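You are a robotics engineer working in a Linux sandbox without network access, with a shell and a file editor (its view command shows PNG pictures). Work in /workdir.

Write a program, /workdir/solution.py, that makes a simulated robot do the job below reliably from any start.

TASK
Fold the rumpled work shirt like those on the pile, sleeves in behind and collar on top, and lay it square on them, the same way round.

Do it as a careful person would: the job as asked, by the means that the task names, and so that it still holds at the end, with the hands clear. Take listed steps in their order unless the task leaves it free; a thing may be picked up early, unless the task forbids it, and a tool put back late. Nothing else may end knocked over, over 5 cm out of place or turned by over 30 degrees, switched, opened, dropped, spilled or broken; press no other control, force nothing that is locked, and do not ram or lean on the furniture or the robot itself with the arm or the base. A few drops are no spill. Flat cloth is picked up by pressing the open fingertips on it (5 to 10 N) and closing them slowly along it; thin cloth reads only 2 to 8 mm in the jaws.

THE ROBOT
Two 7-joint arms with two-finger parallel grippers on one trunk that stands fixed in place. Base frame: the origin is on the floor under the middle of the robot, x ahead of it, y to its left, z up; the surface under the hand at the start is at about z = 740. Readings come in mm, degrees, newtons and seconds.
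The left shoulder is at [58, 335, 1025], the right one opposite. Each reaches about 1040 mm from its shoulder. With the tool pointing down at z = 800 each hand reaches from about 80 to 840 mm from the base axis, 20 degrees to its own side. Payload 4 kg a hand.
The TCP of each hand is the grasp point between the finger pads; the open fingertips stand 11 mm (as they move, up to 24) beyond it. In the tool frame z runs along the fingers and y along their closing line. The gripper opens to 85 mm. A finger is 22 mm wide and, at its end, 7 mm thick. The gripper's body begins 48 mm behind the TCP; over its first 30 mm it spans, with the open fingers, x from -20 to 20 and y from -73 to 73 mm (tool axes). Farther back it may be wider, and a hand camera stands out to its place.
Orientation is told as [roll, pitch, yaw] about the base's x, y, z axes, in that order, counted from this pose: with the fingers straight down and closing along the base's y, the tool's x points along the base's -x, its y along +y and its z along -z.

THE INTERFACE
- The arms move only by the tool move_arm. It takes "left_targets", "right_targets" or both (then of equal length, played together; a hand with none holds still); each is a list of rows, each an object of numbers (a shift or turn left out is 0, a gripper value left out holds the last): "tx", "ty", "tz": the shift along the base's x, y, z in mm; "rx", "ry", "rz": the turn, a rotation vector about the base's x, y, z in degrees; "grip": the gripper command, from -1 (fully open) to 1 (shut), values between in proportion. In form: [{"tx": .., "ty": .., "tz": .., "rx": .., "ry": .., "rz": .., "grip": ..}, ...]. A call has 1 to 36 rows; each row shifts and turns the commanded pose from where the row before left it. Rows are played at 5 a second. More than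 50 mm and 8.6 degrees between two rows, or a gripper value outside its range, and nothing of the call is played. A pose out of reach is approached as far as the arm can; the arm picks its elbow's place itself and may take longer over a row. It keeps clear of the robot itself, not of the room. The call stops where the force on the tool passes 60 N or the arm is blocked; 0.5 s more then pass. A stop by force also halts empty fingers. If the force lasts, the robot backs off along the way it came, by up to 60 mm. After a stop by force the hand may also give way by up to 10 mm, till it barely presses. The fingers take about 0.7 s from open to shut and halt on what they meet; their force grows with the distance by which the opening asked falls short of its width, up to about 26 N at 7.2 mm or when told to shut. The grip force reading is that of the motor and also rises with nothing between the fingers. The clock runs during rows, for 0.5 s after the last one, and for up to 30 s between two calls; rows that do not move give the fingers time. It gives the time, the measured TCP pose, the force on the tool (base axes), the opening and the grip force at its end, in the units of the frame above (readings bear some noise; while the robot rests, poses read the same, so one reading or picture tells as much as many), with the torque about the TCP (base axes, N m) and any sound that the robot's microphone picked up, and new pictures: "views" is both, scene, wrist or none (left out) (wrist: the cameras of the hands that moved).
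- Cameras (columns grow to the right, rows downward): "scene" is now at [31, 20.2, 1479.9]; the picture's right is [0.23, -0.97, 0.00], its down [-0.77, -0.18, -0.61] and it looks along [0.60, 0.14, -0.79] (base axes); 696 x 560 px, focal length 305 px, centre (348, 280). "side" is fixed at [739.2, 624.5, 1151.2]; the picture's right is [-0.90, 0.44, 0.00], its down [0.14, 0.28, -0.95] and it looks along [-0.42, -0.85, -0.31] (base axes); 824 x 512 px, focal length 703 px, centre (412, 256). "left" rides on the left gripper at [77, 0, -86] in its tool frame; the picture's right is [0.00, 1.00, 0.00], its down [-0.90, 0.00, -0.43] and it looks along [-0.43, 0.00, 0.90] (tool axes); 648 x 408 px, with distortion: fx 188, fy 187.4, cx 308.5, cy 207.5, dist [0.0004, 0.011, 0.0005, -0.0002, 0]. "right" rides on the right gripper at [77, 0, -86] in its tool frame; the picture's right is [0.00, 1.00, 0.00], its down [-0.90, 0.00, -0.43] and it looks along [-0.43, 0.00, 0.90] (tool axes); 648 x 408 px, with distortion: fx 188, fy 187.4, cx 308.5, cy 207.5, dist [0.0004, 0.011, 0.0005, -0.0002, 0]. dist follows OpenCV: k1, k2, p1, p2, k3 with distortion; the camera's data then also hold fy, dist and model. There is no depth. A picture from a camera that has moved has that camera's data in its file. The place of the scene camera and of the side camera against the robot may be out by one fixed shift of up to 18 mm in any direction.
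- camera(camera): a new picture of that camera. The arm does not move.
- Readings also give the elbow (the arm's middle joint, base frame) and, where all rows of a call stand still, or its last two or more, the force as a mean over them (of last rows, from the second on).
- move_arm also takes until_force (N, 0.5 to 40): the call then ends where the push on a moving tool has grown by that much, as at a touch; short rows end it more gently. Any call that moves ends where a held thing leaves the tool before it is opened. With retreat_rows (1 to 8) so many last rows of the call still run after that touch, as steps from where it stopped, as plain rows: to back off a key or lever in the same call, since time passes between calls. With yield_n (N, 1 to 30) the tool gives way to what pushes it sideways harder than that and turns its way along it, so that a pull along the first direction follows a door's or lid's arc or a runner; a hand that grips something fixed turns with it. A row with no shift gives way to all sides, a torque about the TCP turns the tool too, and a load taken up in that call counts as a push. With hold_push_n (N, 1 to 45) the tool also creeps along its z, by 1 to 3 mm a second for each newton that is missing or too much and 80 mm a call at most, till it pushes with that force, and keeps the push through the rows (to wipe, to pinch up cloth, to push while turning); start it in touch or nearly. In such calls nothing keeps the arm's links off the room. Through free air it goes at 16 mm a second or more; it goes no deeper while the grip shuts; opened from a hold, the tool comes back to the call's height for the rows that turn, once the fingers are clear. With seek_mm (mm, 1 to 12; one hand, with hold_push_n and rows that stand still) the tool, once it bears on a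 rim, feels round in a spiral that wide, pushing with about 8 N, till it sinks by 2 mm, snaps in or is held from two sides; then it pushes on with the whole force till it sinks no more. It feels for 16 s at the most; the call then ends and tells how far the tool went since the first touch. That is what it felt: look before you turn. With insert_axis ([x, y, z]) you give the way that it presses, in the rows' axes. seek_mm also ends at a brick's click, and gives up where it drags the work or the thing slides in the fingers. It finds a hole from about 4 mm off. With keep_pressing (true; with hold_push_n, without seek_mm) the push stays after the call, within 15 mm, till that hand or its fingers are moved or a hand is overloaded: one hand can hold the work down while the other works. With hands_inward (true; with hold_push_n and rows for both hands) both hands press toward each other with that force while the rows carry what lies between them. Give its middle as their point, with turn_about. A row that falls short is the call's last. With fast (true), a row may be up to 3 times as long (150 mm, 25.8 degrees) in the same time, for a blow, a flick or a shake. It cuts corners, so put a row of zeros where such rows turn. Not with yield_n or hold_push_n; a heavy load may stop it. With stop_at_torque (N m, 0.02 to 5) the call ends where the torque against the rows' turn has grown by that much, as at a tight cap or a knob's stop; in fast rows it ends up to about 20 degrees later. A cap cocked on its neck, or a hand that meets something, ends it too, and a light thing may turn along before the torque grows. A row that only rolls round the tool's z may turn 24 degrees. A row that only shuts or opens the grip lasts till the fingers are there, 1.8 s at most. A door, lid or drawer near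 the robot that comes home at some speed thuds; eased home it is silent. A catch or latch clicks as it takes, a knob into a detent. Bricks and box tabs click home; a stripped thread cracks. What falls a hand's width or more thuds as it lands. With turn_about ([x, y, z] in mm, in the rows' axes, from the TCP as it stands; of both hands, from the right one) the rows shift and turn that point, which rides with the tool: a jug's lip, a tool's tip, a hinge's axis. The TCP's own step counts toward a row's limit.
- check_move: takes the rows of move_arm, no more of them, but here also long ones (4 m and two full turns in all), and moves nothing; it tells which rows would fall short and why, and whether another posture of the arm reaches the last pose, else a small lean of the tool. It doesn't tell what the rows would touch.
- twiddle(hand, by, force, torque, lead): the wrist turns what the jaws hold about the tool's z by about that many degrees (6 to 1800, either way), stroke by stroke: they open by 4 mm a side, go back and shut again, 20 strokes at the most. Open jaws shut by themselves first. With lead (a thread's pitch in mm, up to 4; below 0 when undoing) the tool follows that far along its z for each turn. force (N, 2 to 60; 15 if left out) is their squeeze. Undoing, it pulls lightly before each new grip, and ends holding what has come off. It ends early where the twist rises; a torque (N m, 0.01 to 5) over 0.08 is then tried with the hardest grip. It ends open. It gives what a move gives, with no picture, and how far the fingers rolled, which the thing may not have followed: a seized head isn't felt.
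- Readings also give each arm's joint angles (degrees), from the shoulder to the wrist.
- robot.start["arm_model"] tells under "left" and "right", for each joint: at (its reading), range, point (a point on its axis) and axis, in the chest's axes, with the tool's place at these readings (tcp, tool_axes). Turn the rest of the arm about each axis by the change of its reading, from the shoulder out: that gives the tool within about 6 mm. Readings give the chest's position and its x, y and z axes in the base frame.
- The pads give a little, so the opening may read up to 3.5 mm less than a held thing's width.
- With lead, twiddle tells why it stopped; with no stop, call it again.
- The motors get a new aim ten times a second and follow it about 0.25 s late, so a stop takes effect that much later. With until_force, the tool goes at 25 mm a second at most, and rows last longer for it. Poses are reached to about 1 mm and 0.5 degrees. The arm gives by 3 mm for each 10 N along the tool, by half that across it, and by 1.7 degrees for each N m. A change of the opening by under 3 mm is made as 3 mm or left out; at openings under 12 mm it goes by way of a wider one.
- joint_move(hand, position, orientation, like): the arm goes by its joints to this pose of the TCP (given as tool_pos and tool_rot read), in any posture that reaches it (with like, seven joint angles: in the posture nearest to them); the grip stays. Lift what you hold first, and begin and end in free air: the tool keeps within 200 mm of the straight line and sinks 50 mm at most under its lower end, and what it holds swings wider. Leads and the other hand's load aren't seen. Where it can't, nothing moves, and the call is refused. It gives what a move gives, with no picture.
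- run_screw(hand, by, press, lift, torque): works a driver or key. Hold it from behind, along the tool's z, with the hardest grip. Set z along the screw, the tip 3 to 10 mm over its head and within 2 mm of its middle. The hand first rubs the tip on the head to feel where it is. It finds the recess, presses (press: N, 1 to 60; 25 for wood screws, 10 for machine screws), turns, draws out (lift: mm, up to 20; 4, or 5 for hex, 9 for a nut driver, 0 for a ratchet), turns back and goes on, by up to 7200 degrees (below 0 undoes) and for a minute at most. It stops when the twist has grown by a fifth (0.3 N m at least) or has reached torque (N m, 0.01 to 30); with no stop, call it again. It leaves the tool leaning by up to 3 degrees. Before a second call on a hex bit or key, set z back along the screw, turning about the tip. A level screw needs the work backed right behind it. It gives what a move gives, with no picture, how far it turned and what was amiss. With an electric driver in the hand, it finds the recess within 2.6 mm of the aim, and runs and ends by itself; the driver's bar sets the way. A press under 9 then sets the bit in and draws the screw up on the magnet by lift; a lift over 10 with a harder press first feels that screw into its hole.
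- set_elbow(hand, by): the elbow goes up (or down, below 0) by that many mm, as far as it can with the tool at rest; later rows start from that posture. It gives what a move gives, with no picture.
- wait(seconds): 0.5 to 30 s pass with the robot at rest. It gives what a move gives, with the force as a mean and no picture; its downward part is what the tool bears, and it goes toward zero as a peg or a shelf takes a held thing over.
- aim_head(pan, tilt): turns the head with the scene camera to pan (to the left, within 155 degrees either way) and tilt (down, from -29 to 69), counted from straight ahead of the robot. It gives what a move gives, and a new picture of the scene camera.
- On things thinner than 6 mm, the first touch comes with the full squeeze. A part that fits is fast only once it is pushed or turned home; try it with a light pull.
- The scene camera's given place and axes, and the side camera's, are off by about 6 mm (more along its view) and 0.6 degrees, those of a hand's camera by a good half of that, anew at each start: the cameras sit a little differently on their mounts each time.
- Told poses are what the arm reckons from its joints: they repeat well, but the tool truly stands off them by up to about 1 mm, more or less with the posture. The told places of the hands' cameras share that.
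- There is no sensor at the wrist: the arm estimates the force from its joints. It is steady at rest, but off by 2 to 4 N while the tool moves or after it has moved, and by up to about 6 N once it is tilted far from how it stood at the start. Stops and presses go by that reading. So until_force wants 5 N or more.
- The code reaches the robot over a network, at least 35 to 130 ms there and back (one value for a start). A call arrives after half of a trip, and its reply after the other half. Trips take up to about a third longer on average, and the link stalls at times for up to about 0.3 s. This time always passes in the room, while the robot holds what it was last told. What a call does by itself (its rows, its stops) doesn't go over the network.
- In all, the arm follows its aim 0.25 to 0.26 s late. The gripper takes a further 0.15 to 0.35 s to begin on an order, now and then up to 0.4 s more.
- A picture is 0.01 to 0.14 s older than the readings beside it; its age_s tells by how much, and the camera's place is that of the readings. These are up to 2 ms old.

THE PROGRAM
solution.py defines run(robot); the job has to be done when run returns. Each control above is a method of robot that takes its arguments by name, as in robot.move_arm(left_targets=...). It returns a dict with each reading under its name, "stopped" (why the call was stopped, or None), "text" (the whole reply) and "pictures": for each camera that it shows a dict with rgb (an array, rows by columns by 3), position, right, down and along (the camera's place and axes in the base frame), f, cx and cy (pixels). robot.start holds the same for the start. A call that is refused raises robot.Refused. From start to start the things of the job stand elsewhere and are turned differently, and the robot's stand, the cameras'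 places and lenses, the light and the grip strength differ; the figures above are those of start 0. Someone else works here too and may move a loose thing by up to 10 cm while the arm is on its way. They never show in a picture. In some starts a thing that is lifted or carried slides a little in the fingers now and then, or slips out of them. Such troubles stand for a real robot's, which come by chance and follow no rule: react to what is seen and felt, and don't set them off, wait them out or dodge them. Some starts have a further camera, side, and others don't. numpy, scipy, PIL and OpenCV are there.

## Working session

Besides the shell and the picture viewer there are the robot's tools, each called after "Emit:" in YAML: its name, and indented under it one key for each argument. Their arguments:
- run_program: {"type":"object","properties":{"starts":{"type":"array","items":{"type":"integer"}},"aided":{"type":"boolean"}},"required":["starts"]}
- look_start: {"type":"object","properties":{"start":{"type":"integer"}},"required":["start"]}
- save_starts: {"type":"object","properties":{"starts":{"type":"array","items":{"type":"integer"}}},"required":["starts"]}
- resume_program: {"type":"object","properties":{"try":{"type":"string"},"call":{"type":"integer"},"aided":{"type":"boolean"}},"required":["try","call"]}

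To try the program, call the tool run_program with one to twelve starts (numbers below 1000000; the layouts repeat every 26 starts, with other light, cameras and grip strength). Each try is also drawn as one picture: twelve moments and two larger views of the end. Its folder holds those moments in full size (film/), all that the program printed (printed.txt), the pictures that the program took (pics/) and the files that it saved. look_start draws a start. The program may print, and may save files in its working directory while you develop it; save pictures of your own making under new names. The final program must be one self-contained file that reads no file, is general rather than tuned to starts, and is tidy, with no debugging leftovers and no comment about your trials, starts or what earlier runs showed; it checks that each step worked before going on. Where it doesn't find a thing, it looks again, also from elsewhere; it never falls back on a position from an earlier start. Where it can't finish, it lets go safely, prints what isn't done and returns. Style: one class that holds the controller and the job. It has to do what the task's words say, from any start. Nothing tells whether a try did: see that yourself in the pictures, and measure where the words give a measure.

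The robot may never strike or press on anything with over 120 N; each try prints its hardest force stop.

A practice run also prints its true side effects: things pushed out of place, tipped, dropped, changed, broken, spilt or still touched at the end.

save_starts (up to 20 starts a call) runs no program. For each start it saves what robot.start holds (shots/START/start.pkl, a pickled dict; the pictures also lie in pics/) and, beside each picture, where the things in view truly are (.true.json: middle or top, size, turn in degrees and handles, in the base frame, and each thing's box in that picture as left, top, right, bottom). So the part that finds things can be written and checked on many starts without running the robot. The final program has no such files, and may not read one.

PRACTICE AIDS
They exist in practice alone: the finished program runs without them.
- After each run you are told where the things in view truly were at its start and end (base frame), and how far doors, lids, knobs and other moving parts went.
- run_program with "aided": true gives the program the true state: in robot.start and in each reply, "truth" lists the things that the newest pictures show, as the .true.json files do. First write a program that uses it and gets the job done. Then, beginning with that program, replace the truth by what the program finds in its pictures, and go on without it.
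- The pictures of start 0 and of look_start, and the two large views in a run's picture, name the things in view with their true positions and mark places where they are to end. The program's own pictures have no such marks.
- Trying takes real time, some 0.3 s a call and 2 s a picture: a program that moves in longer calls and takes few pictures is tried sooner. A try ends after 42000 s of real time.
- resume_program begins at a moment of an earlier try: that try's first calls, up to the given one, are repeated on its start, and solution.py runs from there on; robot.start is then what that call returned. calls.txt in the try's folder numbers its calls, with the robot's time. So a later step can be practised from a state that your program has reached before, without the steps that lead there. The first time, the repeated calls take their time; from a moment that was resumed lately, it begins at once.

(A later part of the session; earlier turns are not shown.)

```bash
cd /workdir && sed -n 1,520p src/base.py
```

```text
"""Spread out a rumpled T-shirt, fold it like those on the pile and lay it on them."""
import cv2
import numpy as np
from scipy.optimize import minimize
from scipy.spatial.transform import Rotation

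HANDS = ("left", "right")
SHOULDER = {"left": np.array([58.0, 335.0, 1025.0]), "right": np.array([58.0, -335.0, 1025.0])}
UPPER_ARM, FOREARM, WRIST_TO_TIPS, TCP_TO_TIPS = 421.0, 314.0, 332.0, 22.0
TABLE, TABLE_DEPTH, PILE_TOP = 740.0, 720.0, 779.0
UP = np.array([0.0, 0.0, 1.0])
LEANS = np.radians(np.arange(-40, 121))

# Top view of the table: rows run toward the robot, columns to its right.
CELL, X_MAX, Y_MAX = 2.0, 1140.0, 1100.0
MAP_X, MAP_Y = np.meshgrid(np.arange(X_MAX, 100, -CELL), np.arange(Y_MAX, -Y_MAX, -CELL), indexing="ij")

# Half outlines in mm (across, toward the collar): the shirt from its hem, a folded one from its middle.
SHIRT = np.array([(0, 0), (240, 0), (240, 400), (292, 395), (365, 525), (207, 600), (88, 645), (75, 660),
                  (40, 644), (0, 640)], float)
FOLDED = np.array([(0, -179), (115, -176), (134, -165), (138, 140), (88, 165), (75, 180), (40, 166), (0, 163)], float)
FOLD, FOLDED_LENGTH = 136.0, 360.0

BLUE = 0.33  # cloth is at least this much bluer than the table
THINNEST_HOLD = 1.1  # jaws that read less are empty
NEAREST_HANG = 240.0  # hanging cloth stays this far ahead of the robot's middle


class Setback(Exception):
    """A step did not work out."""


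def unit(v):
    return np.asarray(v, float) / (np.linalg.norm(v) + 1e-9)


def heading(v):
    return float(np.degrees(np.arctan2(v[1], v[0])))


def toward(degrees):
    return np.array([np.cos(np.radians(degrees)), np.sin(np.radians(degrees))])


def wrap(degrees, period=360.0):
    return (degrees + period / 2) % period - period / 2


def above(xy, height):
    return np.array([xy[0], xy[1], TABLE + height])


def whole(half):
    """The closed outline that has this right half."""
    return np.vstack([half, half[-2::-1] * [-1, 1]])


def sample(line, step=10.0):
    """Evenly spaced points of a counter-clockwise line, and their outward normals."""
    points, normals = [], []
    for a, b in zip(line[:-1], line[1:]):
        count = max(1, int(round(np.linalg.norm(b - a) / step)))
        points += [a + (b - a) * (i + 0.5) / count for i in range(count)]
        normals += [unit([b[1] - a[1], a[0] - b[0]])] * count
    return np.array(points), np.array(normals)


def to_cell(xy):
    xy = np.asarray(xy, float)
    return np.stack([Y_MAX - xy[..., 1], X_MAX - xy[..., 0]], -1) / CELL


def to_xy(cell):
    cell = np.asarray(cell, float)
    return np.stack([X_MAX - cell[..., 1] * CELL, Y_MAX - cell[..., 0] * CELL], -1)


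def region(polygon, grow=0.0):
    """The map cells inside a polygon, or within `grow` mm of it."""
    mask = np.zeros(MAP_X.shape, np.uint8)
    corners = [np.round(to_cell(polygon)).astype(np.int32)]
    cv2.fillPoly(mask, corners, 1)
    if grow:
        cv2.polylines(mask, corners, True, 1, int(2 * grow / CELL))
    return mask > 0


def outlines(mask, least_area):
    """The outer outlines of a mask's patches in the base frame, largest first."""
    mask = cv2.morphologyEx(mask.astype(np.uint8), cv2.MORPH_OPEN, np.ones((3, 3), np.uint8))
    found = cv2.findContours(mask, cv2.RETR_EXTERNAL, cv2.CHAIN_APPROX_NONE)[0]
    found = sorted(found, key=cv2.contourArea, reverse=True)
    return [to_xy(c[:, 0]) for c in found if cv2.contourArea(c) * CELL ** 2 >= least_area]


def depth_map(outline):
    """For each map cell, how far it lies inside the outline (negative outside)."""
    inside = region(outline).astype(np.uint8)
    return CELL * (cv2.distanceTransform(inside, cv2.DIST_L2, 5) - cv2.distanceTransform(1 - inside, cv2.DIST_L2, 5))


def lookup(image, xy):
    cells = to_cell(xy).astype(np.float32).reshape(-1, np.shape(xy)[-2], 2)
    values = cv2.remap(image, cells, None, cv2.INTER_LINEAR, borderMode=cv2.BORDER_REPLICATE)
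    return values.reshape(np.shape(xy)[:-1])


def place(pose, points):
    """Pattern points on the table; a pose is (x, y, heading of the collar)."""
    along = toward(pose[2])
    return np.asarray(pose[:2]) + np.asarray(points, float) @ np.array([[along[1], -along[0]], along])


def unplace(pose, points):
    along = toward(pose[2])
    return (np.asarray(points, float) - pose[:2]) @ np.array([[along[1], -along[0]], along]).T


def misfit(depth, inner, outer, cap):
    """How badly points 6 mm inside and outside a pattern's edge agree with a depth map."""
    error = (np.abs(lookup(depth, inner) - 6) + np.abs(lookup(depth, outer) + 6)) / 2
    return np.minimum(error, cap).mean(-1)


def refine(depth, edge, pose, cap=15.0):
    """The pose near the given one at which a pattern's edge fits best, and its misfit."""
    inner, outer = edge[0] - 6 * edge[1], edge[0] + 6 * edge[1]
    middle = edge[0].mean(0)
    start = np.append(place(pose, middle), pose[2])
    best = minimize(lambda p: misfit(depth, place(p, inner - middle), place(p, outer - middle), cap), start,
                    method="Nelder-Mead", options={"initial_simplex": start + np.vstack([np.zeros(3), np.diag([8, 8, 3])]),
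                                                   "xatol": 0.2, "fatol": 0.01})
    return np.append(place(best.x, -middle), best.x[2]), float(best.fun)


def search(depth, outline, edge, anchor, headings):
    """The best pose of a pattern's edge with its anchor point somewhere on the outline."""
    spots = outline[::5, None]
    tried = []
    for angle in headings:
        inner, outer = (place((0, 0, angle), edge[0] + side * edge[1] - anchor) for side in (-6, 6))
        cost = misfit(depth, spots + inner, spots + outer, 80.0)
        tried.append((cost.min(), angle, spots[cost.argmin(), 0] - place((0, 0, angle), anchor)))
    tried.sort(key=lambda entry: entry[0])
    return min((refine(depth, edge, (*origin, angle), 80.0) for _, angle, origin in tried[:4]), key=lambda fit: fit[1])


def project(picture, points):
    """Pixel places of base-frame points, and whether each lies well in front of the camera."""
    rays = (points - picture["position"]).astype(np.float32)
    ahead = rays @ np.float32(picture["along"])
    seen = ahead > 0.45 * np.linalg.norm(rays, axis=-1)
    ahead = np.maximum(ahead, 1.0)
    x, y = rays @ np.float32(picture["right"]) / ahead, rays @ np.float32(picture["down"]) / ahead
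    x, y = np.clip(x, -3, 3), np.clip(y, -3, 3)
    k1, k2, p1, p2, k3 = picture.get("dist", np.zeros(5))
    r2 = x * x + y * y
    radial = 1 + r2 * (k1 + r2 * (k2 + r2 * k3))
    u = picture["cx"] + picture["f"] * (x * radial + 2 * p1 * x * y + p2 * (r2 + 2 * x * x))
    v = picture["cy"] + picture.get("fy", picture["f"]) * (y * radial + p1 * (r2 + 2 * y * y) + 2 * p2 * x * y)
    return u.astype(np.float32), v.astype(np.float32), seen


def table_tint(tints):
    """The typical value among those near to grey, which is the table in this camera's colour cast."""
    tint = 0.05
    for reach in (0.3, 0.2):
        near = tints[np.abs(tints - tint) < reach]
        tint = np.median(near) if len(near) else tint
    return tint


def top_view(pictures, height):
    """Hand-camera pictures merged on a level plane: colours, and how much bluer than the table they are."""
    points = np.dstack([MAP_X, MAP_Y, np.full_like(MAP_X, height)])
    total = np.zeros(MAP_X.shape + (4,), np.float32)
    weights = np.full(MAP_X.shape, 1e-12, np.float32)
    for picture in pictures:
        u, v, seen = project(picture, points)
        clear_rows = picture["cy"] + 0.13 * picture["f"]  # the gripper fills the rows below
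        margin = np.minimum(np.minimum(u, picture["rgb"].shape[1] - 1 - u), np.minimum(v, clear_rows - v))
        nearness = 2e5 / ((points - picture["position"]) ** 2).sum(-1)
        weight = (np.clip(margin / 15, 0, 1) * seen * nearness ** 4).astype(np.float32)
        smooth = cv2.GaussianBlur(picture["rgb"].astype(np.float32), (0, 0), 0.7)
        colours = cv2.remap(smooth, u, v, cv2.INTER_LINEAR)
        blue = np.log((colours[..., 2] + 6) / (colours[..., 0] + 6))
        blue -= table_tint(blue[(weight > 0.004) & (MAP_X > 380) & (MAP_X < 900)])
        total += weight[..., None] * np.dstack([colours, blue])
        weights += weight
    total /= weights[..., None]
    return total[..., :3], total[..., 3]


def least_lean(hand, tip, outward, duck=0.0):
    """The least lean of the fingers toward `outward` (degrees) with which the arm reaches `tip`, or None.

    With `duck` (up to 1) the hand leans more, which keeps its wrist from under the other arm.
    """
    wanted = duck * np.clip((np.linalg.norm((tip - SHOULDER[hand])[:2]) - 400) / 10, 0, 40)
    leans = LEANS[np.argsort(np.abs(LEANS - np.radians(wanted)), kind="stable")]
    fingers = np.column_stack([np.outer(np.sin(leans), outward), -np.cos(leans)])
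    wrist = tip - WRIST_TO_TIPS * fingers - SHOULDER[hand]
    reach = np.linalg.norm(wrist, axis=1)
    level = np.copysign(np.hypot(wrist[:, 0], wrist[:, 1]) + 1e-6, wrist[:, :2] @ (tip - SHOULDER[hand])[:2])
    bend = np.arccos(np.clip((reach ** 2 + FOREARM ** 2 - UPPER_ARM ** 2) / (2 * reach * FOREARM), -1, 1))
    rise = np.arctan2(wrist[:, 2], level) - bend
    forearm = np.column_stack([wrist[:, :2] * (np.cos(rise) / level)[:, None], np.sin(rise)])
    fits = (reach < 718) & (reach > 275) & ((forearm * fingers).sum(1) > -0.25) & (rise - leans > -1.24)
    return float(np.degrees(leans[fits.argmax()])) if fits.any() else None


def leaning(outward, degrees):
    return Rotation.from_rotvec(np.array([outward[1], -outward[0], 0.0]) * degrees, degrees=True)


def attitude(hand, tip, yaw, duck=0.0):
    """The hand's orientation at `tip`: turned by `yaw`, and as upright as its reach allows."""
    offset = tip - SHOULDER[hand]
    outward = unit(offset[:2])
    lean = least_lean(hand, tip, outward, duck)
    if lean is None:
        lean = np.degrees(np.arctan2(np.linalg.norm(offset[:2]), -offset[2]))
    return leaning(outward, lean) * Rotation.from_euler("z", yaw, degrees=True)


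def yaw_for(hand, xy, closing):
    """Of the two yaws that close the fingers along `closing`, the one with the camera on the outer side."""
    neutral = heading(np.asarray(xy[:2]) - SHOULDER[hand][:2]) + 180
    return neutral + wrap(closing - 90 - neutral, 180)


def opening(width):
    return float(np.clip(1 - width / 42.5, -1, 1))


class View:
    """The shirt as seen from above."""

    def __init__(self, colours, blue, outline):
        self.colours, self.blue, self.outline = colours, blue, outline
        self.depth = depth_map(outline)

    def nearest(self, xy):
        return self.outline[np.linalg.norm(self.outline - xy, axis=1).argmin()]

    def farthest(self, direction):
        return self.outline[(self.outline @ direction).argmax()]

    def normal(self, xy):
        """The way out of the cloth at a point of the outline."""
        ring = np.array([toward(angle) for angle in range(0, 360, 10)])
        return -unit((np.clip(lookup(self.depth, xy + 35 * ring), -4, 4)[:, None] * ring).sum(0))

    def rim(self, xy, give=35.0, inset=13.0):
        """Where and how to pinch the rim nearest to a point: (place, closing heading, its leeway)."""
        point = self.nearest(xy)
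        normal = self.normal(point)
        return point - inset * normal, heading(normal), give

    def lettering(self):
        """The places of the white print on the chest."""
        inside = self.depth > 10
        if not inside.any():
            return np.zeros((0, 2))
        red = self.colours[..., 0]
        white = inside & (red > 1.55 * np.median(red[inside])) & (self.blue < 0.6 * np.median(self.blue[inside]))
        return np.column_stack([MAP_X[white], MAP_Y[white]])

    def face_up(self, pose):
        return (np.linalg.norm(self.lettering() - place(pose, (0, 470)), axis=1) < 130).sum() > 40

    def side(self, sign):
        """Pose and misfit of the shirt's side seam, sleeve and shoulder: +1 right of the collar, -1 left of it."""
        points, normals = sample(np.vstack([(210, 0), SHIRT[1:]]))
        return search(self.depth, self.outline, (points * [sign, 1], normals * [sign, 1]),
                      np.array([240.0 * sign, 300.0]), range(0, 360, 6))

    def frame(self, guess, half_width):
        """Pose on the line from the hem's middle to the collar, hem corners, neck, and the collar's misfit."""
        points, normals = sample(whole(SHIRT), 6.0)
        top = (points[:, 1] > 500) & (np.abs(points[:, 0]) < min(half_width, 200))
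        collar, cost = min((refine(self.depth, (points[top], normals[top]), np.append(place(guess, shift), guess[2]))
                            for shift in ((0, 0), (-25, 0), (25, 0), (0, -25))), key=lambda fit: fit[1])
        corners = {sign: self.farthest(place((0, 0, guess[2]), (sign, -1.3))) for sign in (1, -1)}
        hem, neck = (corners[1] + corners[-1]) / 2, place(collar, SHIRT[-1])
        return np.append(hem, heading(neck - hem)), corners, np.append(neck, collar[2]), cost

    def edges(self, pose, along):
        """The outline's left and right end, across the shirt, at this distance from the hem."""
        points = unplace(pose, self.outline)
        across = points[np.abs(points[:, 1] - along) < 6, 0]
        return np.array([across.min(), across.max()]) if len(across) else np.zeros(2)

    def creases(self, pose, half_width, start, end):
        """The share of a panel of the shirt that shows the dark lines of creases."""
        panel = region(place(pose, [(-half_width, start), (half_width, start), (half_width, end), (-half_width, end)]))
        shade = cv2.GaussianBlur(np.log(self.colours[..., 2] + 6), (0, 0), 1.5)
        dark = cv2.morphologyEx(shade, cv2.MORPH_BLACKHAT, np.ones((11, 11), np.uint8)) > 0.07
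        return float(dark[panel & (self.depth > 12)].sum() / panel.sum())


class ShirtFolder:
    def __init__(self, robot):
        self.robot = robot
        self.state = dict(robot.start)
        self.yaw = {hand: 180.0 for hand in HANDS}
        self.duck = {hand: 0.0 for hand in HANDS}
        self.holding = set()
        self.edge = 230.0
        self.middle, self.axis, self.room = 0.0, 550.0, 760.0
        self.pile = self.pile_home = None

    # ---- moving ----

    def call(self, control, **arguments):
        reply = getattr(self.robot, control)(**arguments)
        self.state.update(reply)
        return reply

    def orientation(self, hand):
        return Rotation.from_euler("xyz", self.state[hand + "_tool_rot"], degrees=True)

    def tip(self, hand):
        return np.array(self.state[hand + "_tool_pos"]) - TCP_TO_TIPS * self.orientation(hand).apply(UP)

    def swivel(self, hand):
        """By how many degrees the elbow stands turned from its highest place; positive is away from the other arm."""
        wrist = self.tip(hand) + WRIST_TO_TIPS * self.orientation(hand).apply(UP) - SHOULDER[hand]
        elbow = self.state[hand + "_elbow"] - SHOULDER[hand]
        sideways = unit(np.cross(UP, wrist))
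        turn = np.degrees(np.arctan2(elbow @ sideways, elbow @ np.cross(unit(wrist), sideways)))
        return float(turn if hand == "left" else -turn)

    def play(self, poses, fast=False, views="none"):
        """Take the hands through equally long lists of (fingertip point, orientation, grip or None)."""
        most_mm, most_degrees = (145.0, 20.0) if fast else (49.5, 8.5)
        steps = {hand: [] for hand in poses}
        last = {hand: (np.array(self.state[hand + "_tool_pos"]), self.orientation(hand)) for hand in poses}
        for stage in zip(*poses.values()):
            changes = {}
            for hand, (tip, orientation, grip) in zip(poses, stage):
                tcp = tip + TCP_TO_TIPS * orientation.apply(UP)
                changes[hand] = (tcp - last[hand][0], (orientation * last[hand][1].inv()).as_rotvec(degrees=True), grip)
                last[hand] = (tcp, orientation)
            count = 1 + int(max(max(np.linalg.norm(shift) / most_mm, np.linalg.norm(turn) / most_degrees)
                                for shift, turn, _ in changes.values()))
            for hand, (shift, turn, grip) in changes.items():
                row = dict(zip(("tx", "ty", "tz", "rx", "ry", "rz"), (np.append(shift, turn) / count).tolist()))
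                steps[hand] += [row if grip is None else dict(row, grip=grip)] * count
        total = len(next(iter(steps.values())))
        for first in range(0, total, 36):
            reply = self.call("move_arm", fast=fast, views=views if first + 36 >= total else "none",
                              **{hand + "_targets": rows[first:first + 36] for hand, rows in steps.items()})
            if reply["stopped"]:
                raise Setback(f"the arms were stopped ({reply['stopped']})")
        for hand in poses:
            if np.linalg.norm(np.array(self.state[hand + "_tool_pos"]) - last[hand][0]) > 25:
                raise Setback(f"the {hand} hand fell short")
        return reply

    def glide(self, ways, step=46.0, ease=2, yaws=None, straighten=False, views="none"):
        """Move the fingertips together along polylines, starting and ending gently."""
        lines = {hand: np.vstack([self.tip(hand), way]) for hand, way in ways.items()}
        turns = {hand: (yaws or {}).get(hand, self.yaw[hand]) - self.yaw[hand] for hand in ways}
        legs = np.max([np.linalg.norm(np.diff(line, axis=0), axis=1) for line in lines.values()], axis=0)
        marks = np.append(0, np.cumsum(legs + 1e-6))
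        count = ease + 1 + int(max(marks[-1] / step, max(map(abs, turns.values())) / (step / 7)))
        pace = np.minimum(ease + 1, np.minimum(np.arange(1, count + 1), np.arange(count, 0, -1)))
        poses = {}
        for hand, line in lines.items():
            poses[hand] = []
            for done in np.cumsum(pace) / pace.sum():
                tip = np.array([np.interp(done * marks[-1], marks, line[:, axis]) for axis in range(3)])
                duck = self.duck[hand] * (1 - done * straighten)
                poses[hand].append((tip, attitude(hand, tip, self.yaw[hand] + done * turns[hand], duck), None))
            self.yaw[hand] += turns[hand]
            self.duck[hand] = duck
        return self.play(poses, fast=step > 48, views=views)

    def home(self, hands=HANDS):
        for hand in hands:
            side = np.sign(SHOULDER[hand][1])
            self.call("joint_move", hand=hand, position=[480, 290 * side, 1100], orientation=[0, 0, 180],
                      like=[6, 20, 0, 75, 0, 85, -6 * side])
            self.yaw[hand], self.duck[hand] = 180.0, 0.0

    def raise_elbows(self, hands=HANDS):
        """Turning the wrists makes the elbows wander; put them back on top."""
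        for hand in hands:
            if abs(self.swivel(hand)) > 9:
                self.call("set_elbow", hand=hand, by=300)

    # ---- seeing ----

    def scan(self, columns):
        """Hand-camera pictures of the table's whole depth; `columns` gives the y of each hand that looks."""
        rows = [(self.edge + 150, 0.0), (min(self.edge + 420, 640.0), max(0.0, (self.edge - 200) / 9))]
        if np.mean([self.tip(hand)[0] for hand in columns]) > self.edge + 300:
            rows.reverse()
        pictures = []
        for x, lean in rows:
            poses = {}
            for hand, y in columns.items():
                tip = np.array([x + 5 * lean, y, 1075.0])
                upright = attitude(hand, tip, 180.0)
                tilted = leaning((1, 0), lean) * Rotation.from_euler("z", 180, degrees=True)
                poses[hand] = [(tip, tilted if lean and (least_lean(hand, tip, (1, 0)) or 0) < lean else upright, -1.0)]
                self.yaw[hand] = 180.0
            reply = self.play(poses, fast=True, views="wrist")
            pictures += [reply["pictures"][hand] for hand in columns]
        self.raise_elbows()
        return pictures

    def find_workspace(self):
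        """Find the table's edge, the pile, and the free stretch of table between it and the other things."""
        for columns in ({"left": 290, "right": -290}, {"left": 450, "right": -150}):
            pictures = self.scan(columns)
            blue = top_view(pictures, PILE_TOP - 7)[1]
            fits = [self.fit_pile(outline) for outline in outlines(blue > BLUE, 50000)]
            if fits and min(cost for _, cost in fits) < 14:
                break
        else:
            raise Setback("the pile was not found")
        self.pile = min(fits, key=lambda fit: fit[1])[0]
        colours, blue = top_view(pictures, TABLE + 4)
        rows, columns = (MAP_X[:, 0] < 430) & (MAP_X[:, 0] > 170), np.abs(MAP_Y[0]) < 350
        band, bare = colours[rows][:, columns], (blue[rows][:20, columns] < 0.2).all(0)
        change = np.median(np.abs(band / (np.median(band[:20], axis=0) + 1) - 1).max(-1)[:, bare], axis=1)
        self.edge = float(MAP_X[rows, 0][np.argmax(change > 0.22)]) if change.max() > 0.22 else 200.0
        grey = colours.mean(-1)
        other = (grey > 1.3 * cv2.medianBlur(np.minimum(grey, 255).astype(np.uint8), 91)) | (blue < -0.35)
        other &= (MAP_X > self.edge + 30) & (MAP_X < self.edge + 450) & (cv2.erode(grey, np.ones((25, 25))) > 5)
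        for outline in outlines(blue > 0.25, 15000):
            other &= ~region(outline, 25)
        self.locate_pile()
        right = place(self.pile, whole(FOLDED))[:, 1].max() + 8
        left = min([y for y in (o[:, 1].min() for o in outlines(other, 400)) if y > right + 300], default=right + 780)
        self.room = left - right
        self.middle = float(np.clip(100, min(right + 380, (left + right) / 2), max(left - 380, (left + right) / 2)))
        self.axis = max(self.edge + 290, 545.0)

    @staticmethod
    def fit_pile(outline):
        depth = depth_map(outline)
        return min((refine(depth, sample(whole(FOLDED)), (*outline.mean(0), angle), 30.0) for angle in (-20, 0, 20)),
                   key=lambda fit: fit[1])

    def locate_pile(self, height=PILE_TOP - 6):
        """Measure the pile from straight above; returns that view of it."""
        for _ in range(3):
            y = self.pile[1]
            if self.tip("left")[1] < y + 560:
                self.glide({"left": [[450, max(y + 600, 250), 1075]]}, step=120, ease=0, yaws={"left": 180.0})
            colours, blue = top_view(self.scan({"right": max(y, -640.0)}), height)
            patches = outlines((blue > BLUE) & region(place(self.pile, whole(FOLDED)), 130), 50000)
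            if patches:
                pose, cost = self.fit_pile(patches[0])
                moved = np.linalg.norm(pose[:2] - self.pile[:2])
                self.pile = pose
                if moved < 80:
                    return View(colours, blue, patches[0])
        raise Setback("the pile was not found again")

    def survey(self, height=4.0):
        colours, blue = top_view(self.scan({"left": self.middle + 210, "right": self.middle - 210}), TABLE + height)
        return self.shirt_in(colours, blue)

    def shirt_in(self, colours, blue):
        pile = np.vstack([place(self.pile, whole(FOLDED)) + shift for shift in ((0, 6), (30, -70), (-30, -70))])
        cloth = (blue > BLUE) & ~region(cv2.convexHull(np.float32(pile))[:, 0], 12) & (MAP_X > self.edge - 90)
        patches = outlines(cloth, 8000)
        if not patches:
            raise Setback("the shirt was not found")
        return View(colours, blue, patches[0])

    # ---- handling cloth ----

    @staticmethod
    def pinch_pose(hand, xy, normal, give, floor, scoop=0.0, duck=0.0):
        """Fingertip point, orientation, yaw and awkwardness of a pinch with both fingertips on the table."""
        options = []
        for closing in normal + np.linspace(-give, give, 9):
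            outward = toward(closing + 90)
            radial = outward @ unit(xy - SHOULDER[hand][:2])
            outward = outward * np.sign(radial + 1e-6)
            lean = least_lean(hand, above(xy, floor), outward, duck)
            if lean is not None and abs(lean) < 56:
                yaw = yaw_for(hand, xy, closing)
                turn = leaning(outward, lean) * leaning(toward(closing), -scoop) * Rotation.from_euler("z", yaw, degrees=True)
                tip = above(xy, floor + 9 * abs(np.sin(np.radians(lean))))
                options.append((tip, turn, yaw, (1 - duck) * abs(lean) + 0.15 * abs(closing - normal) + 80 * duck * (1 - abs(radial))))
        return min(options, key=lambda option: option[3], default=(None, None, None, np.inf))

    def approach(self, goals, width):
        """Turn the wrists where they are, then bring each hand to hover over its (fingertip point, orientation, yaw)."""
        ready, hover = {}, {}
        for hand, (tip, turn, self.yaw[hand]) in goals.items():
            ready[hand] = [(self.tip(hand), attitude(hand, self.tip(hand), self.yaw[hand]), opening(width))]
            hover[hand] = [(tip + 105 * turn.apply(UP), turn, None)]
        for poses in (ready, hover):
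            self.play(poses, fast=True)
            self.raise_elbows(goals)

    def pinch(self, spots, width=44.0, floor=0.5, scoop=0.0, lift=30.0):
        """Press the open fingertips on the cloth at each hand's spot, shut them, lift, and check the hold."""
        goals = {hand: self.pinch_pose(hand, *spot, floor, scoop, self.duck[hand])[:3] for hand, spot in spots.items()}
        if any(tip is None for tip, _, _ in goals.values()):
            raise Setback("the cloth is out of reach")
        self.approach(goals, width)
        grasp = {hand: [(tip + 14 * UP, turn, None), (tip + 5 * UP, turn, None), (tip, turn, None), (tip, turn, 1.0),
                        (tip + lift * UP, turn, None)] for hand, (tip, turn, _) in goals.items()}
        self.holding |= set(spots)
        self.play(grasp)
        self.check_hold()

    def check_hold(self):
        for hand in self.holding:
            if self.state[hand + "_width"] < THINNEST_HOLD:
                raise Setback(f"the {hand} hand holds no cloth")
```

```bash
cd /workdir && sed -n 520,762p src/base.py; cat src/devbot.py; cat solution.py; cat dev/lg.py dev/zoom.py dev/maps.py
```

```text
    def carry(self, ways, **options):
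        self.glide(ways, **options)
        self.check_hold()

    def release(self, wipes, width=24.0):
        """Open the fingers a little and stroke outward by each hand's shift, which lays the pinched end flat."""
        poses = {}
        for hand, shift in wipes.items():
            tip, turn = self.tip(hand), self.orientation(hand)
            way = [tip + np.append(shift, 0) / 2, tip + np.append(shift, 0), tip + np.append(shift, 90)]
            poses[hand] = [(tip, turn, opening(width))] + [
                (p, attitude(hand, p, self.yaw[hand], self.duck[hand]), None) for p in way]
            self.duck[hand] = 0.0
        self.holding -= set(wipes)
        self.play(poses)

    def lay(self, ends, drop, turn=0.0):
        """Hang the cloth from both hands, then let it down moving away from the robot till they are at `ends`."""
        far = np.mean([xy[0] for xy in ends.values()])
        travel = min(drop + 12, far - NEAREST_HANG)

        def way(*stations):
            return {hand: [above((far - travel + ahead, xy[1]) + ahead / travel * np.array([xy[0] - far, 0]), height)
                           for ahead, height in stations] for hand, xy in ends.items()}

        yaws = {hand: yaw_for(hand, ends[hand], self.yaw[hand] + 90) for hand in HANDS}
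        yaws = {hand: self.yaw[hand] + np.clip(yaws[hand] + turn - self.yaw[hand], -60, 60) for hand in HANDS}
        self.carry(way((0, drop + 40)), step=85, ease=3, yaws=yaws)
        self.carry(way((15, travel - 20), (0.8 * travel, 0.22 * travel), (travel, 8)), ease=1)
        self.release({"left": np.array([38.0, 15.0]), "right": np.array([38.0, -15.0])})

    # ---- spreading the shirt out ----

    def trail(self, spot, floor):
        """Hang the shirt from one spot and let it down in a line; its lowest corner ends up at the left."""
        hand = min(HANDS, key=lambda h: self.pinch_pose(h, *spot, floor)[3] + 20 * (h == "right"))
        other = HANDS[hand == "left"]
        x, y = self.edge + 240, min(self.middle + 280, 600.0 if hand == "left" else 330.0)
        if other == "right":
            self.glide({other: [[440, min(spot[0][1] - 330, self.middle - 520, -250), 1075]]}, step=120, ease=0)
        else:
            self.glide({other: [[440, y + 330, 1075]]}, step=120, ease=0)
        self.pinch({hand: spot}, width=50, floor=floor)
        self.carry({hand: [above((x, y), 790)]}, step=90, ease=3)
        self.carry({hand: [above((x, y), 660), above((x, max(y - 560, self.middle - 280)), 70)]}, step=60, ease=1)
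        self.release({hand: np.array([0.0, -10.0])}, width=70)

    def lay_by_diagonal(self, view):
        """Hang the shirt from the corner at its left end, take its lowest corner too, and lay it out between them."""
        x, y = self.edge + 220, self.middle - 170
        self.play({"right": [(np.array([x - 20, y - 260, 1030]), Rotation.from_euler("z", 180, degrees=True), -1.0)]}, fast=True)
        self.pinch({"left": view.rim(view.farthest([0, 1]), give=40)})
        self.carry({"left": [above((x, y), 860)]}, step=90, ease=3)
        self.carry({"left": [above((x, y + 10), 770), above((x, y + 380), 420)]}, step=60, ease=1)
        tail = self.shirt_in(*top_view([self.call("camera", camera="right")["pictures"]["right"]], TABLE + 4))
        self.pinch({"right": tail.rim(tail.farthest([0, -1]), give=40)})
        half, far = min(360.0, self.room / 2 - 30), min(self.edge + 530, 850.0)
        ends = {"left": np.array([far, self.middle + half]), "right": np.array([far, self.middle - half])}
        self.lay(ends, 530)
        return list(ends.values())

    def lay_by_side(self, view, pose, sign):
        """Take one side by its shoulder and hem corner and lay the shirt along the table, collar to the left."""
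        shoulder = np.array([235.0, 587.0] if sign < 0 else [290.0, 560.0])
        near = view.outline[np.linalg.norm(view.outline - place(pose, (240 * sign, 0)), axis=1) < 110]
        corner = near[(near @ place((0, 0, pose[2]), (0.6 * sign, -1))).argmax()] if len(near) else place(pose, (240 * sign, 0))
        spots = {"left": view.rim(place(pose, shoulder * [sign, 1]), give=30), "right": view.rim(corner, give=40)}
        self.pinch(spots)
        target = (self.axis, self.middle - 330, 90)
        ends = {"left": place(target, shoulder - (4, 22)), "right": place(target, (228, 18))}
        self.lay(ends, 365 + shoulder[0] / 2 + 110, turn=wrap(90 - heading(spots["left"][0] - spots["right"][0])) / 2)

    def flat_pose(self, view):
        """The shirt's pose if it lies smooth and face down with its collar to the left, else None."""
        points, normals = sample(whole(SHIRT))
        body = np.abs(points[:, 0]) < 241
        guess = search(view.depth, view.outline, (points[body], normals[body]), np.zeros(2), range(66, 120, 6))[0]
        pose, corners, neck, cost = view.frame(guess, 200)
        widths = [np.ptp(view.edges(pose, along)) for along in (40, 200, 330)]
        self.note("flat?", pose=pose, collar=cost, length=np.linalg.norm(neck[:2] - pose[:2]), skew=wrap(neck[2] - pose[2]),
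                  hem=wrap(heading(corners[-1] - corners[1]) - 90 - pose[2]), widths=widths, up=view.face_up(pose),
                  creases=view.creases(pose, FOLD, 30, 600))
        flat = (cost < 6 and 620 < np.linalg.norm(neck[:2] - pose[:2]) < 680 and abs(wrap(neck[2] - pose[2])) < 9
                and abs(wrap(heading(corners[-1] - corners[1]) - 90 - pose[2])) < 8 and min(widths) > 425
                and view.creases(pose, FOLD, 30, 600) < 0.03 and not view.face_up(pose))
        return pose if flat else None

    def spread(self):
        """Lay the shirt flat and face down, collar to the left; returns its view and pose."""
        ends = []
        for _ in range(8):
            view = self.survey()
            pose = self.flat_pose(view)
            if pose is not None:
                return view, pose
            sides = []
            for sign in (1, -1):
                pose, cost = view.side(sign)
                expected = any(np.linalg.norm(place(pose, (240 * sign, 0)) - end) < 130 for end in ends)
                self.note("side", sign=sign, pose=pose, cost=cost, expected=expected, up=view.face_up(pose))
                if cost < (20 if expected else 9.5):
                    sides.append((cost - 6 * (view.face_up(pose) == (sign < 0)), sign, pose))
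            _, sign, pose = min(sides, key=lambda side: side[0], default=(0, 0, None))
            if sign and abs(wrap(pose[2] - 90)) < 100:
                self.lay_by_side(view, pose, sign)
                ends = [np.array([self.axis + 240, self.middle - 330])]
                continue
            if sign:
                self.trail(view.rim(place(pose, (240 * sign, 0)), give=40), 0.5)
            else:
                middle = np.unravel_index(view.depth.argmax(), MAP_X.shape)
                self.trail((np.array([MAP_X[middle], MAP_Y[middle]]), 90.0, 90.0), 4.5)
            ends = self.lay_by_diagonal(self.survey())
        raise Setback("the shirt would not lie flat")

    # ---- folding ----

    def fold_over(self, spots, targets, rise, pull_in):
        """Swing the pinched edge over in an arc from `spots` to `targets`."""
        inward = unit(spots["left"] - spots["right"]) * pull_in / 2
        ways = {}
        for hand, nearer in zip(HANDS, (-inward, inward)):
            middle, radius = (spots[hand] + targets[hand]) / 2 + nearer, (spots[hand] - targets[hand]) / 2
            ways[hand] = [above(middle + radius * np.cos(angle), rise + 0.8 * np.linalg.norm(radius) * np.sin(angle))
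                          for angle in np.radians([25, 50, 75, 105, 130, 155, 180])]
        self.carry(ways, step=max(36.0, min(46.0, np.linalg.norm(radius) / 5)), ease=1)

    def fold_side(self, view, pose, sign):
        corner = view.farthest(place((0, 0, pose[2]), (sign, -1.3)))
        spots = {"left": view.rim(place(pose, (285 * sign, 565)), give=30), "right": view.rim(corner, give=40)}
        self.pinch(spots, lift=15)
        held = {hand: spot[0] for hand, spot in spots.items()}
        targets = {hand: place(pose, unplace(pose, xy) * [-1, 1] + [sign * (2 * FOLD + 4), 0]) for hand, xy in held.items()}
        self.fold_over(held, targets, 14, 16)
        self.release({hand: place((0, 0, pose[2]), (-30 * sign, 0)) for hand in HANDS})

    def fold_hem(self, view, pose, corners, length):
        along = toward(pose[2])
        across = np.array([along[1], -along[0]])
        spots = {sign: (corner + 16 * along - 24 * sign * across, pose[2] + 180, 45.0) for sign, corner in corners.items()}
        far, near = min((HANDS, HANDS[::-1]), key=lambda hands: max(
            self.pinch_pose(hand, *spots[sign], 3.0)[3] for hand, sign in zip(hands, (1, -1))) + 8 * (hands[0] == "right"))
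        self.duck[near] = 1.0
        self.pinch({far: spots[1], near: spots[-1]}, width=50, floor=2.0, scoop=4, lift=20)
        shoulders = max(300.0, place(self.pile, whole(FOLDED))[:, 1].max() + 345)
        drag = max(0.0, place(pose, (0, 620))[1] - shoulders)
        drag *= drag > 40
        held = {far: spots[1][0] - drag * along, near: spots[-1][0] - drag * along}
        if drag:
            self.carry({hand: [above(spots[sign][0] + 8 * along, 70), above(held[hand] + 8 * along, 70)]
                        for hand, sign in ((far, 1), (near, -1))}, ease=1)
        reach = 2 * (length + 20 - FOLDED_LENGTH) - 2 * 16
        self.fold_over(held, {hand: xy + reach * along for hand, xy in held.items()}, 22, 0)
        self.release({hand: 25 * along for hand in HANDS})
        return np.append(pose[:2] - drag * along, pose[2])

    def fold(self, view, pose):
        for sign in (1, -1):
            self.fold_side(view, pose, sign)
            view = self.survey(7)
            self.note("sides", edges=[view.edges(pose, a) for a in (40, 150, 300, 450, 570)], neck=unplace(pose, view.frame(pose, 120)[2][:2]))
        pose, corners, neck, cost = view.frame(pose, 120)
        pose = self.fold_hem(view, pose, corners, np.linalg.norm(neck[:2] - pose[:2]))
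        view = self.survey(12)
        self.note("package", edges=[view.edges(pose, a) for a in (330, 400, 500, 570)], ends=np.percentile(unplace(pose, view.outline)[:, 1], [2, 99.5]))
        return view, pose

    # ---- stacking ----

    def slide_pile(self, target, lean=0.0):
        """Push the pile sideways to `target` with the right hand's spread fingertips, low on its side."""
        way = target - self.pile[:2]
        across = place((0, 0, self.pile[2]), (1, 0))
        normal = heading(across * np.sign(way @ across))
        slant = np.clip(wrap(heading(way) - normal), -25, 25)
        push = toward(normal + slant)
        contact = self.pile[:2] - push * (FOLD + 11) / np.cos(np.radians(slant))
        start, distance = contact - 40 * push, way @ push
        yaw = yaw_for("right", contact + way / 2, self.pile[2])

        def low(xy, height=0.0):
            turn = attitude("right", above(xy, 0), yaw)
            if lean and least_lean("right", above(xy, 0) - WRIST_TO_TIPS * np.radians(lean) * np.append(push, 0), push) == 0:
                turn = leaning(toward(normal), lean) * Rotation.from_euler("z", yaw, degrees=True)
            return above(xy, height - 1 + np.abs(turn.as_matrix()[2, :2]) @ [11, 42]), turn, opening(70)

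        first = low(start)
        self.approach({"right": (first[0], first[1], yaw)}, 70)
        marks = np.append([-25, -12, 0, 12], np.linspace(30, max(distance - 10, 30), 2 + int(distance / 36)))
        marks = np.append(marks[marks < distance], distance)
        self.play({"right": [low(start, 15), first] + [low(contact + mark * push) for mark in marks]
                   + [low(contact + (distance - 40) * push, height) for height in (5, 150)]})
        self.pile = np.append(self.pile[:2] + distance * push, self.pile[2])

    def fetch_pile(self, view):
        """Slide the pile toward the folded shirt if the left hand could not otherwise reach its far corner."""
        self.locate_pile()
        corner = place(self.pile, (-115, 125)) - SHOULDER["left"][:2]
        wanted = -corner[1] - np.sqrt(max(800.0 ** 2 - corner[0] ** 2, 0))
        room = view.outline[:, 1].min() - place(self.pile, whole(FOLDED))[:, 1].max() - 45
        if min(wanted, room) > 30:
            if self.pile_home is None:
                self.pile_home = self.pile[:2].copy()
            self.slide_pile(self.pile[:2] + [0, min(wanted, room)])
            self.locate_pile()

    def return_pile(self):
        self.locate_pile(PILE_TOP + 8)
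        for _ in range(3):
            if self.pile_home is None or abs(self.pile_home[1] - self.pile[1]) < 20:
                return
            self.slide_pile(self.pile_home, lean=15.0 * (self.pile_home[1] < self.pile[1]))
            self.locate_pile(PILE_TOP + 8)

    def stack(self, view, pose):
        """Pick the folded shirt up by its shoulders and hem, turn its front to the robot and lay it on the pile."""
        pose, _, neck, _ = view.frame(pose, 120)
        pose = np.append(neck[:2] - place((0, 0, pose[2]), SHIRT[-1]), pose[2])
        sides = view.edges(pose, 590)
        across = {"left": sides[1] - 22, "right": sides[0] + 22}
        self.note("stack", pose=pose, sides=sides)
        self.duck["right"] = 1.0
        self.pinch({"left": (place(pose, (across["left"], 611)), pose[2], 25.0),
                    "right": (place(pose, (across["right"], 611)), pose[2] + 20, 25.0)}, width=60, floor=2.0, scoop=7, lift=30)
        hang = 345.0
        middle = place(pose, (0, 400))
        self.carry({hand: [above(place(pose, (across[hand], along)), height) for along, height in ((540, 190), (400, hang))]
                    for hand in HANDS})
        start = place(self.pile, (0, -185))
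        turn = wrap(self.pile[2] + 180 - pose[2])
        yaws = {hand: min(self.yaw[hand] + wrap(self.pile[2] + 270 - self.yaw[hand]),
                          heading(self.pile[:2] - SHOULDER[hand][:2]) + 290) for hand in HANDS}
        self.carry({hand: [above(place((*(middle + (start - middle) * done), pose[2] + turn * done), (across[hand], 0)), hang + 40 * done)
                           for done in np.linspace(0.2, 1, 5)] for hand in HANDS}, yaws=yaws, ease=4, straighten=True)
        lift = PILE_TOP - TABLE
        self.carry({hand: [above(place(self.pile, (-across[hand], along)), lift + height)
                           for along, height in ((-183, 275), (-165, 245), (40, 80), (108, 24))] for hand in HANDS},
                   step=36, ease=2, views="scene")
        self.release({"left": place((0, 0, self.pile[2]), (-8, 55)), "right": place((0, 0, self.pile[2]), (8, 55))}, width=30)

    def note(self, what, **facts):
        pass
import sys,os,time,pickle,traceback; sys.path.insert(0,'/workdir/src')
from base import *
def rnd(v):
    try: return np.round(np.array(v,float),3 if np.abs(np.array(v,float)).max()<1 else 1).tolist()
    except Exception: return v
class Dev(ShirtFolder):
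    def __init__(s,robot):
        super().__init__(robot); s.f=open('log.txt','a'); s.n=0; s.t0=time.time(); s.truth=robot.start.get('truth')
    def log(s,*a): print(*a,file=s.f,flush=True)
    def note(s,what,**k): s.log('   >>',what,*[f'{a}={rnd(b)}' for a,b in k.items()])
    def call(s,control,**k):
        r=super().call(control,**k); s.n+=1; st=s.state
        f=lambda k:np.round(st[k]).astype(int).tolist()
        who=[x.name for x in traceback.extract_stack()[::-1]]; who=[w for w in who if w not in('play','glide','carry','call')][:2]
        rows=len(k.get('left_targets') or k.get('right_targets') or [])
        lean=lambda h:int(np.degrees(np.arccos(min(1,s.orientation(h).apply(UP)[2]))))
        s.log(f"#{s.n} [{st['t']:.1f}|{time.time()-s.t0:.0f}] {'<'.join(who)}({rows})",*[f"{h[0].upper()}{s.tip(h).round().astype(int).tolist()} w{st[h+'_width']} t{lean(h)} F{int(np.linalg.norm(st[h+'_wrist_force']))} j3,7:{int(st[h+'_joint angles'][2])},{int(st[h+'_joint angles'][6])}" for h in HANDS],r.get('stopped') or '',*[l[:200] for l in r.get('text','').split('\n') if 'reach' in l or 'sound' in l or 'CLOSE' in l])
        if who[0]=='pinch' and k.get('fast') is False: open('texts.txt','a').write(f"#{s.n}\n{r['text']}\n")
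        if r.get('truth') and r.get('pictures') and s.n%1==0:
            s.truth=r['truth']
        return r
    def dump(s,v):
        cv2.imwrite(f'map{s.n:03d}.png',np.clip(v.colours[...,::-1],0,255).astype(np.uint8))
        np.savez_compressed(f'view{s.n:03d}.npz',c=np.clip(v.colours,0,255).astype(np.uint8),b=v.blue.astype(np.float16),o=v.outline)
        pickle.dump({k:x for k,x in s.__dict__.items() if k in('edge','middle','axis','room','pile','yaw','pile_home')},open(f'state{s.n:03d}.pkl','wb'))
        for t in s.truth or []:
            if 'rumpled' in t['name']: s.log('     T',np.array(t['own_corners']).astype(int).tolist(),'neck',np.array(t['neck']).astype(int).tolist(),t['lies_open'],t['top_z'])
    def carry(s,ways,**k):
        k.setdefault('views','scene'); return super().carry(ways,**k)
    def survey(s,*a):
        v=super().survey(*a); s.dump(v); return v
    def locate_pile(s,*a):
        v=super().locate_pile(*a); s.note('pile',pose=s.pile,true=[t['centre']+[t['yaw']+90] for t in s.truth or [] if 'folded' in t['name']]); return v
import sys; sys.path.insert(0,'/workdir/src')
from devbot import *
def job(b):
    try:
        view,pose=b.fold(*b.spread())
        b.fetch_pile(view); b.stack(view,pose)
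        pile=b.pile.copy(); v=b.locate_pile(PILE_TOP+8); b.dump(v); b.note('placed',off=unplace(pile,b.pile[:2]),turn=b.pile[2]-pile[2]); b.pile=pile
        b.return_pile()
    except Setback as e: b.log('SETBACK',e)
def run(robot):
    b=Dev(robot); b.home(); b.find_workspace(); b.note('ws',edge=b.edge,middle=b.middle,axis=b.axis,room=b.room)
    b.call('aim_head',pan=heading([550,b.middle-60]),tilt=42)
    job(b)
import re,sys
for l in open(f'/workdir/runs/{sys.argv[1]}/log.txt'):
    if re.match(r"#\d+ \S+ (scan|raise_el|approach|home|locate)",l) and ("reach" not in l or "] raise_el" in l): continue
    n=re.match(r'#(\d+)',l)
    if n: cur=int(n.group(1))
    if len(sys.argv)>2 and ('cur' not in dir() or not int(sys.argv[2])<=cur<=int(sys.argv[3])): continue
    print(re.sub(r' j3,7:\S+| F[0-4]\b|(?<=\d)\.0\b','',l.rstrip()).replace(', ',',')[:240])
# zoom.py out cols scale files... : crop around the shirt outline stored in viewNNN.npz
import sys,cv2,numpy as np
sys.path.insert(0,'/workdir/src'); from base import to_cell
out,cols,sc=sys.argv[1],int(sys.argv[2]),float(sys.argv[3]); ims=[]
for f in sys.argv[4:]:
    r,n=f.split('/'); d=np.load(f'/workdir/runs/{r}/view{int(n):03d}.npz'); c=to_cell(d['o']); a,b=np.maximum(c.min(0)-15,0).astype(int),(c.max(0)+15).astype(int)
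    im=np.clip((d['c'][a[1]:b[1],a[0]:b[0],::-1].astype(float)-20)*1.6,0,255).astype(np.uint8); im=cv2.resize(im,None,fx=sc,fy=sc,interpolation=cv2.INTER_CUBIC)
    cv2.putText(im,f.replace('_start','.'),(4,14),0,.45,(0,255,255),1); ims.append(im)
sys.path.insert(0,'/workdir/dev'); from montage import montage
cv2.imwrite(f'/workdir/view/{out}.png',montage(ims,cols))
import os,sys,cv2,numpy as np
out,cols,sc=sys.argv[1],int(sys.argv[2]),float(sys.argv[3]); ims=[]
for f in sys.argv[4:]:
    im=cv2.imread(f)[60:480,int(os.environ.get("C0",330)):int(os.environ.get("C1",830))].copy(); im=cv2.resize(im,None,fx=sc,fy=sc,interpolation=cv2.INTER_AREA if sc<1 else cv2.INTER_CUBIC)
    cv2.putText(im,f.replace('runs/','').replace('.png',''),(4,14),0,.45,(0,255,255),1); ims.append(im)
while len(ims)%cols: ims.append(ims[0]*0)
cv2.imwrite(f'view/{out}.png',np.vstack([np.hstack(ims[i:i+cols]) for i in range(0,len(ims),cols)]))
```

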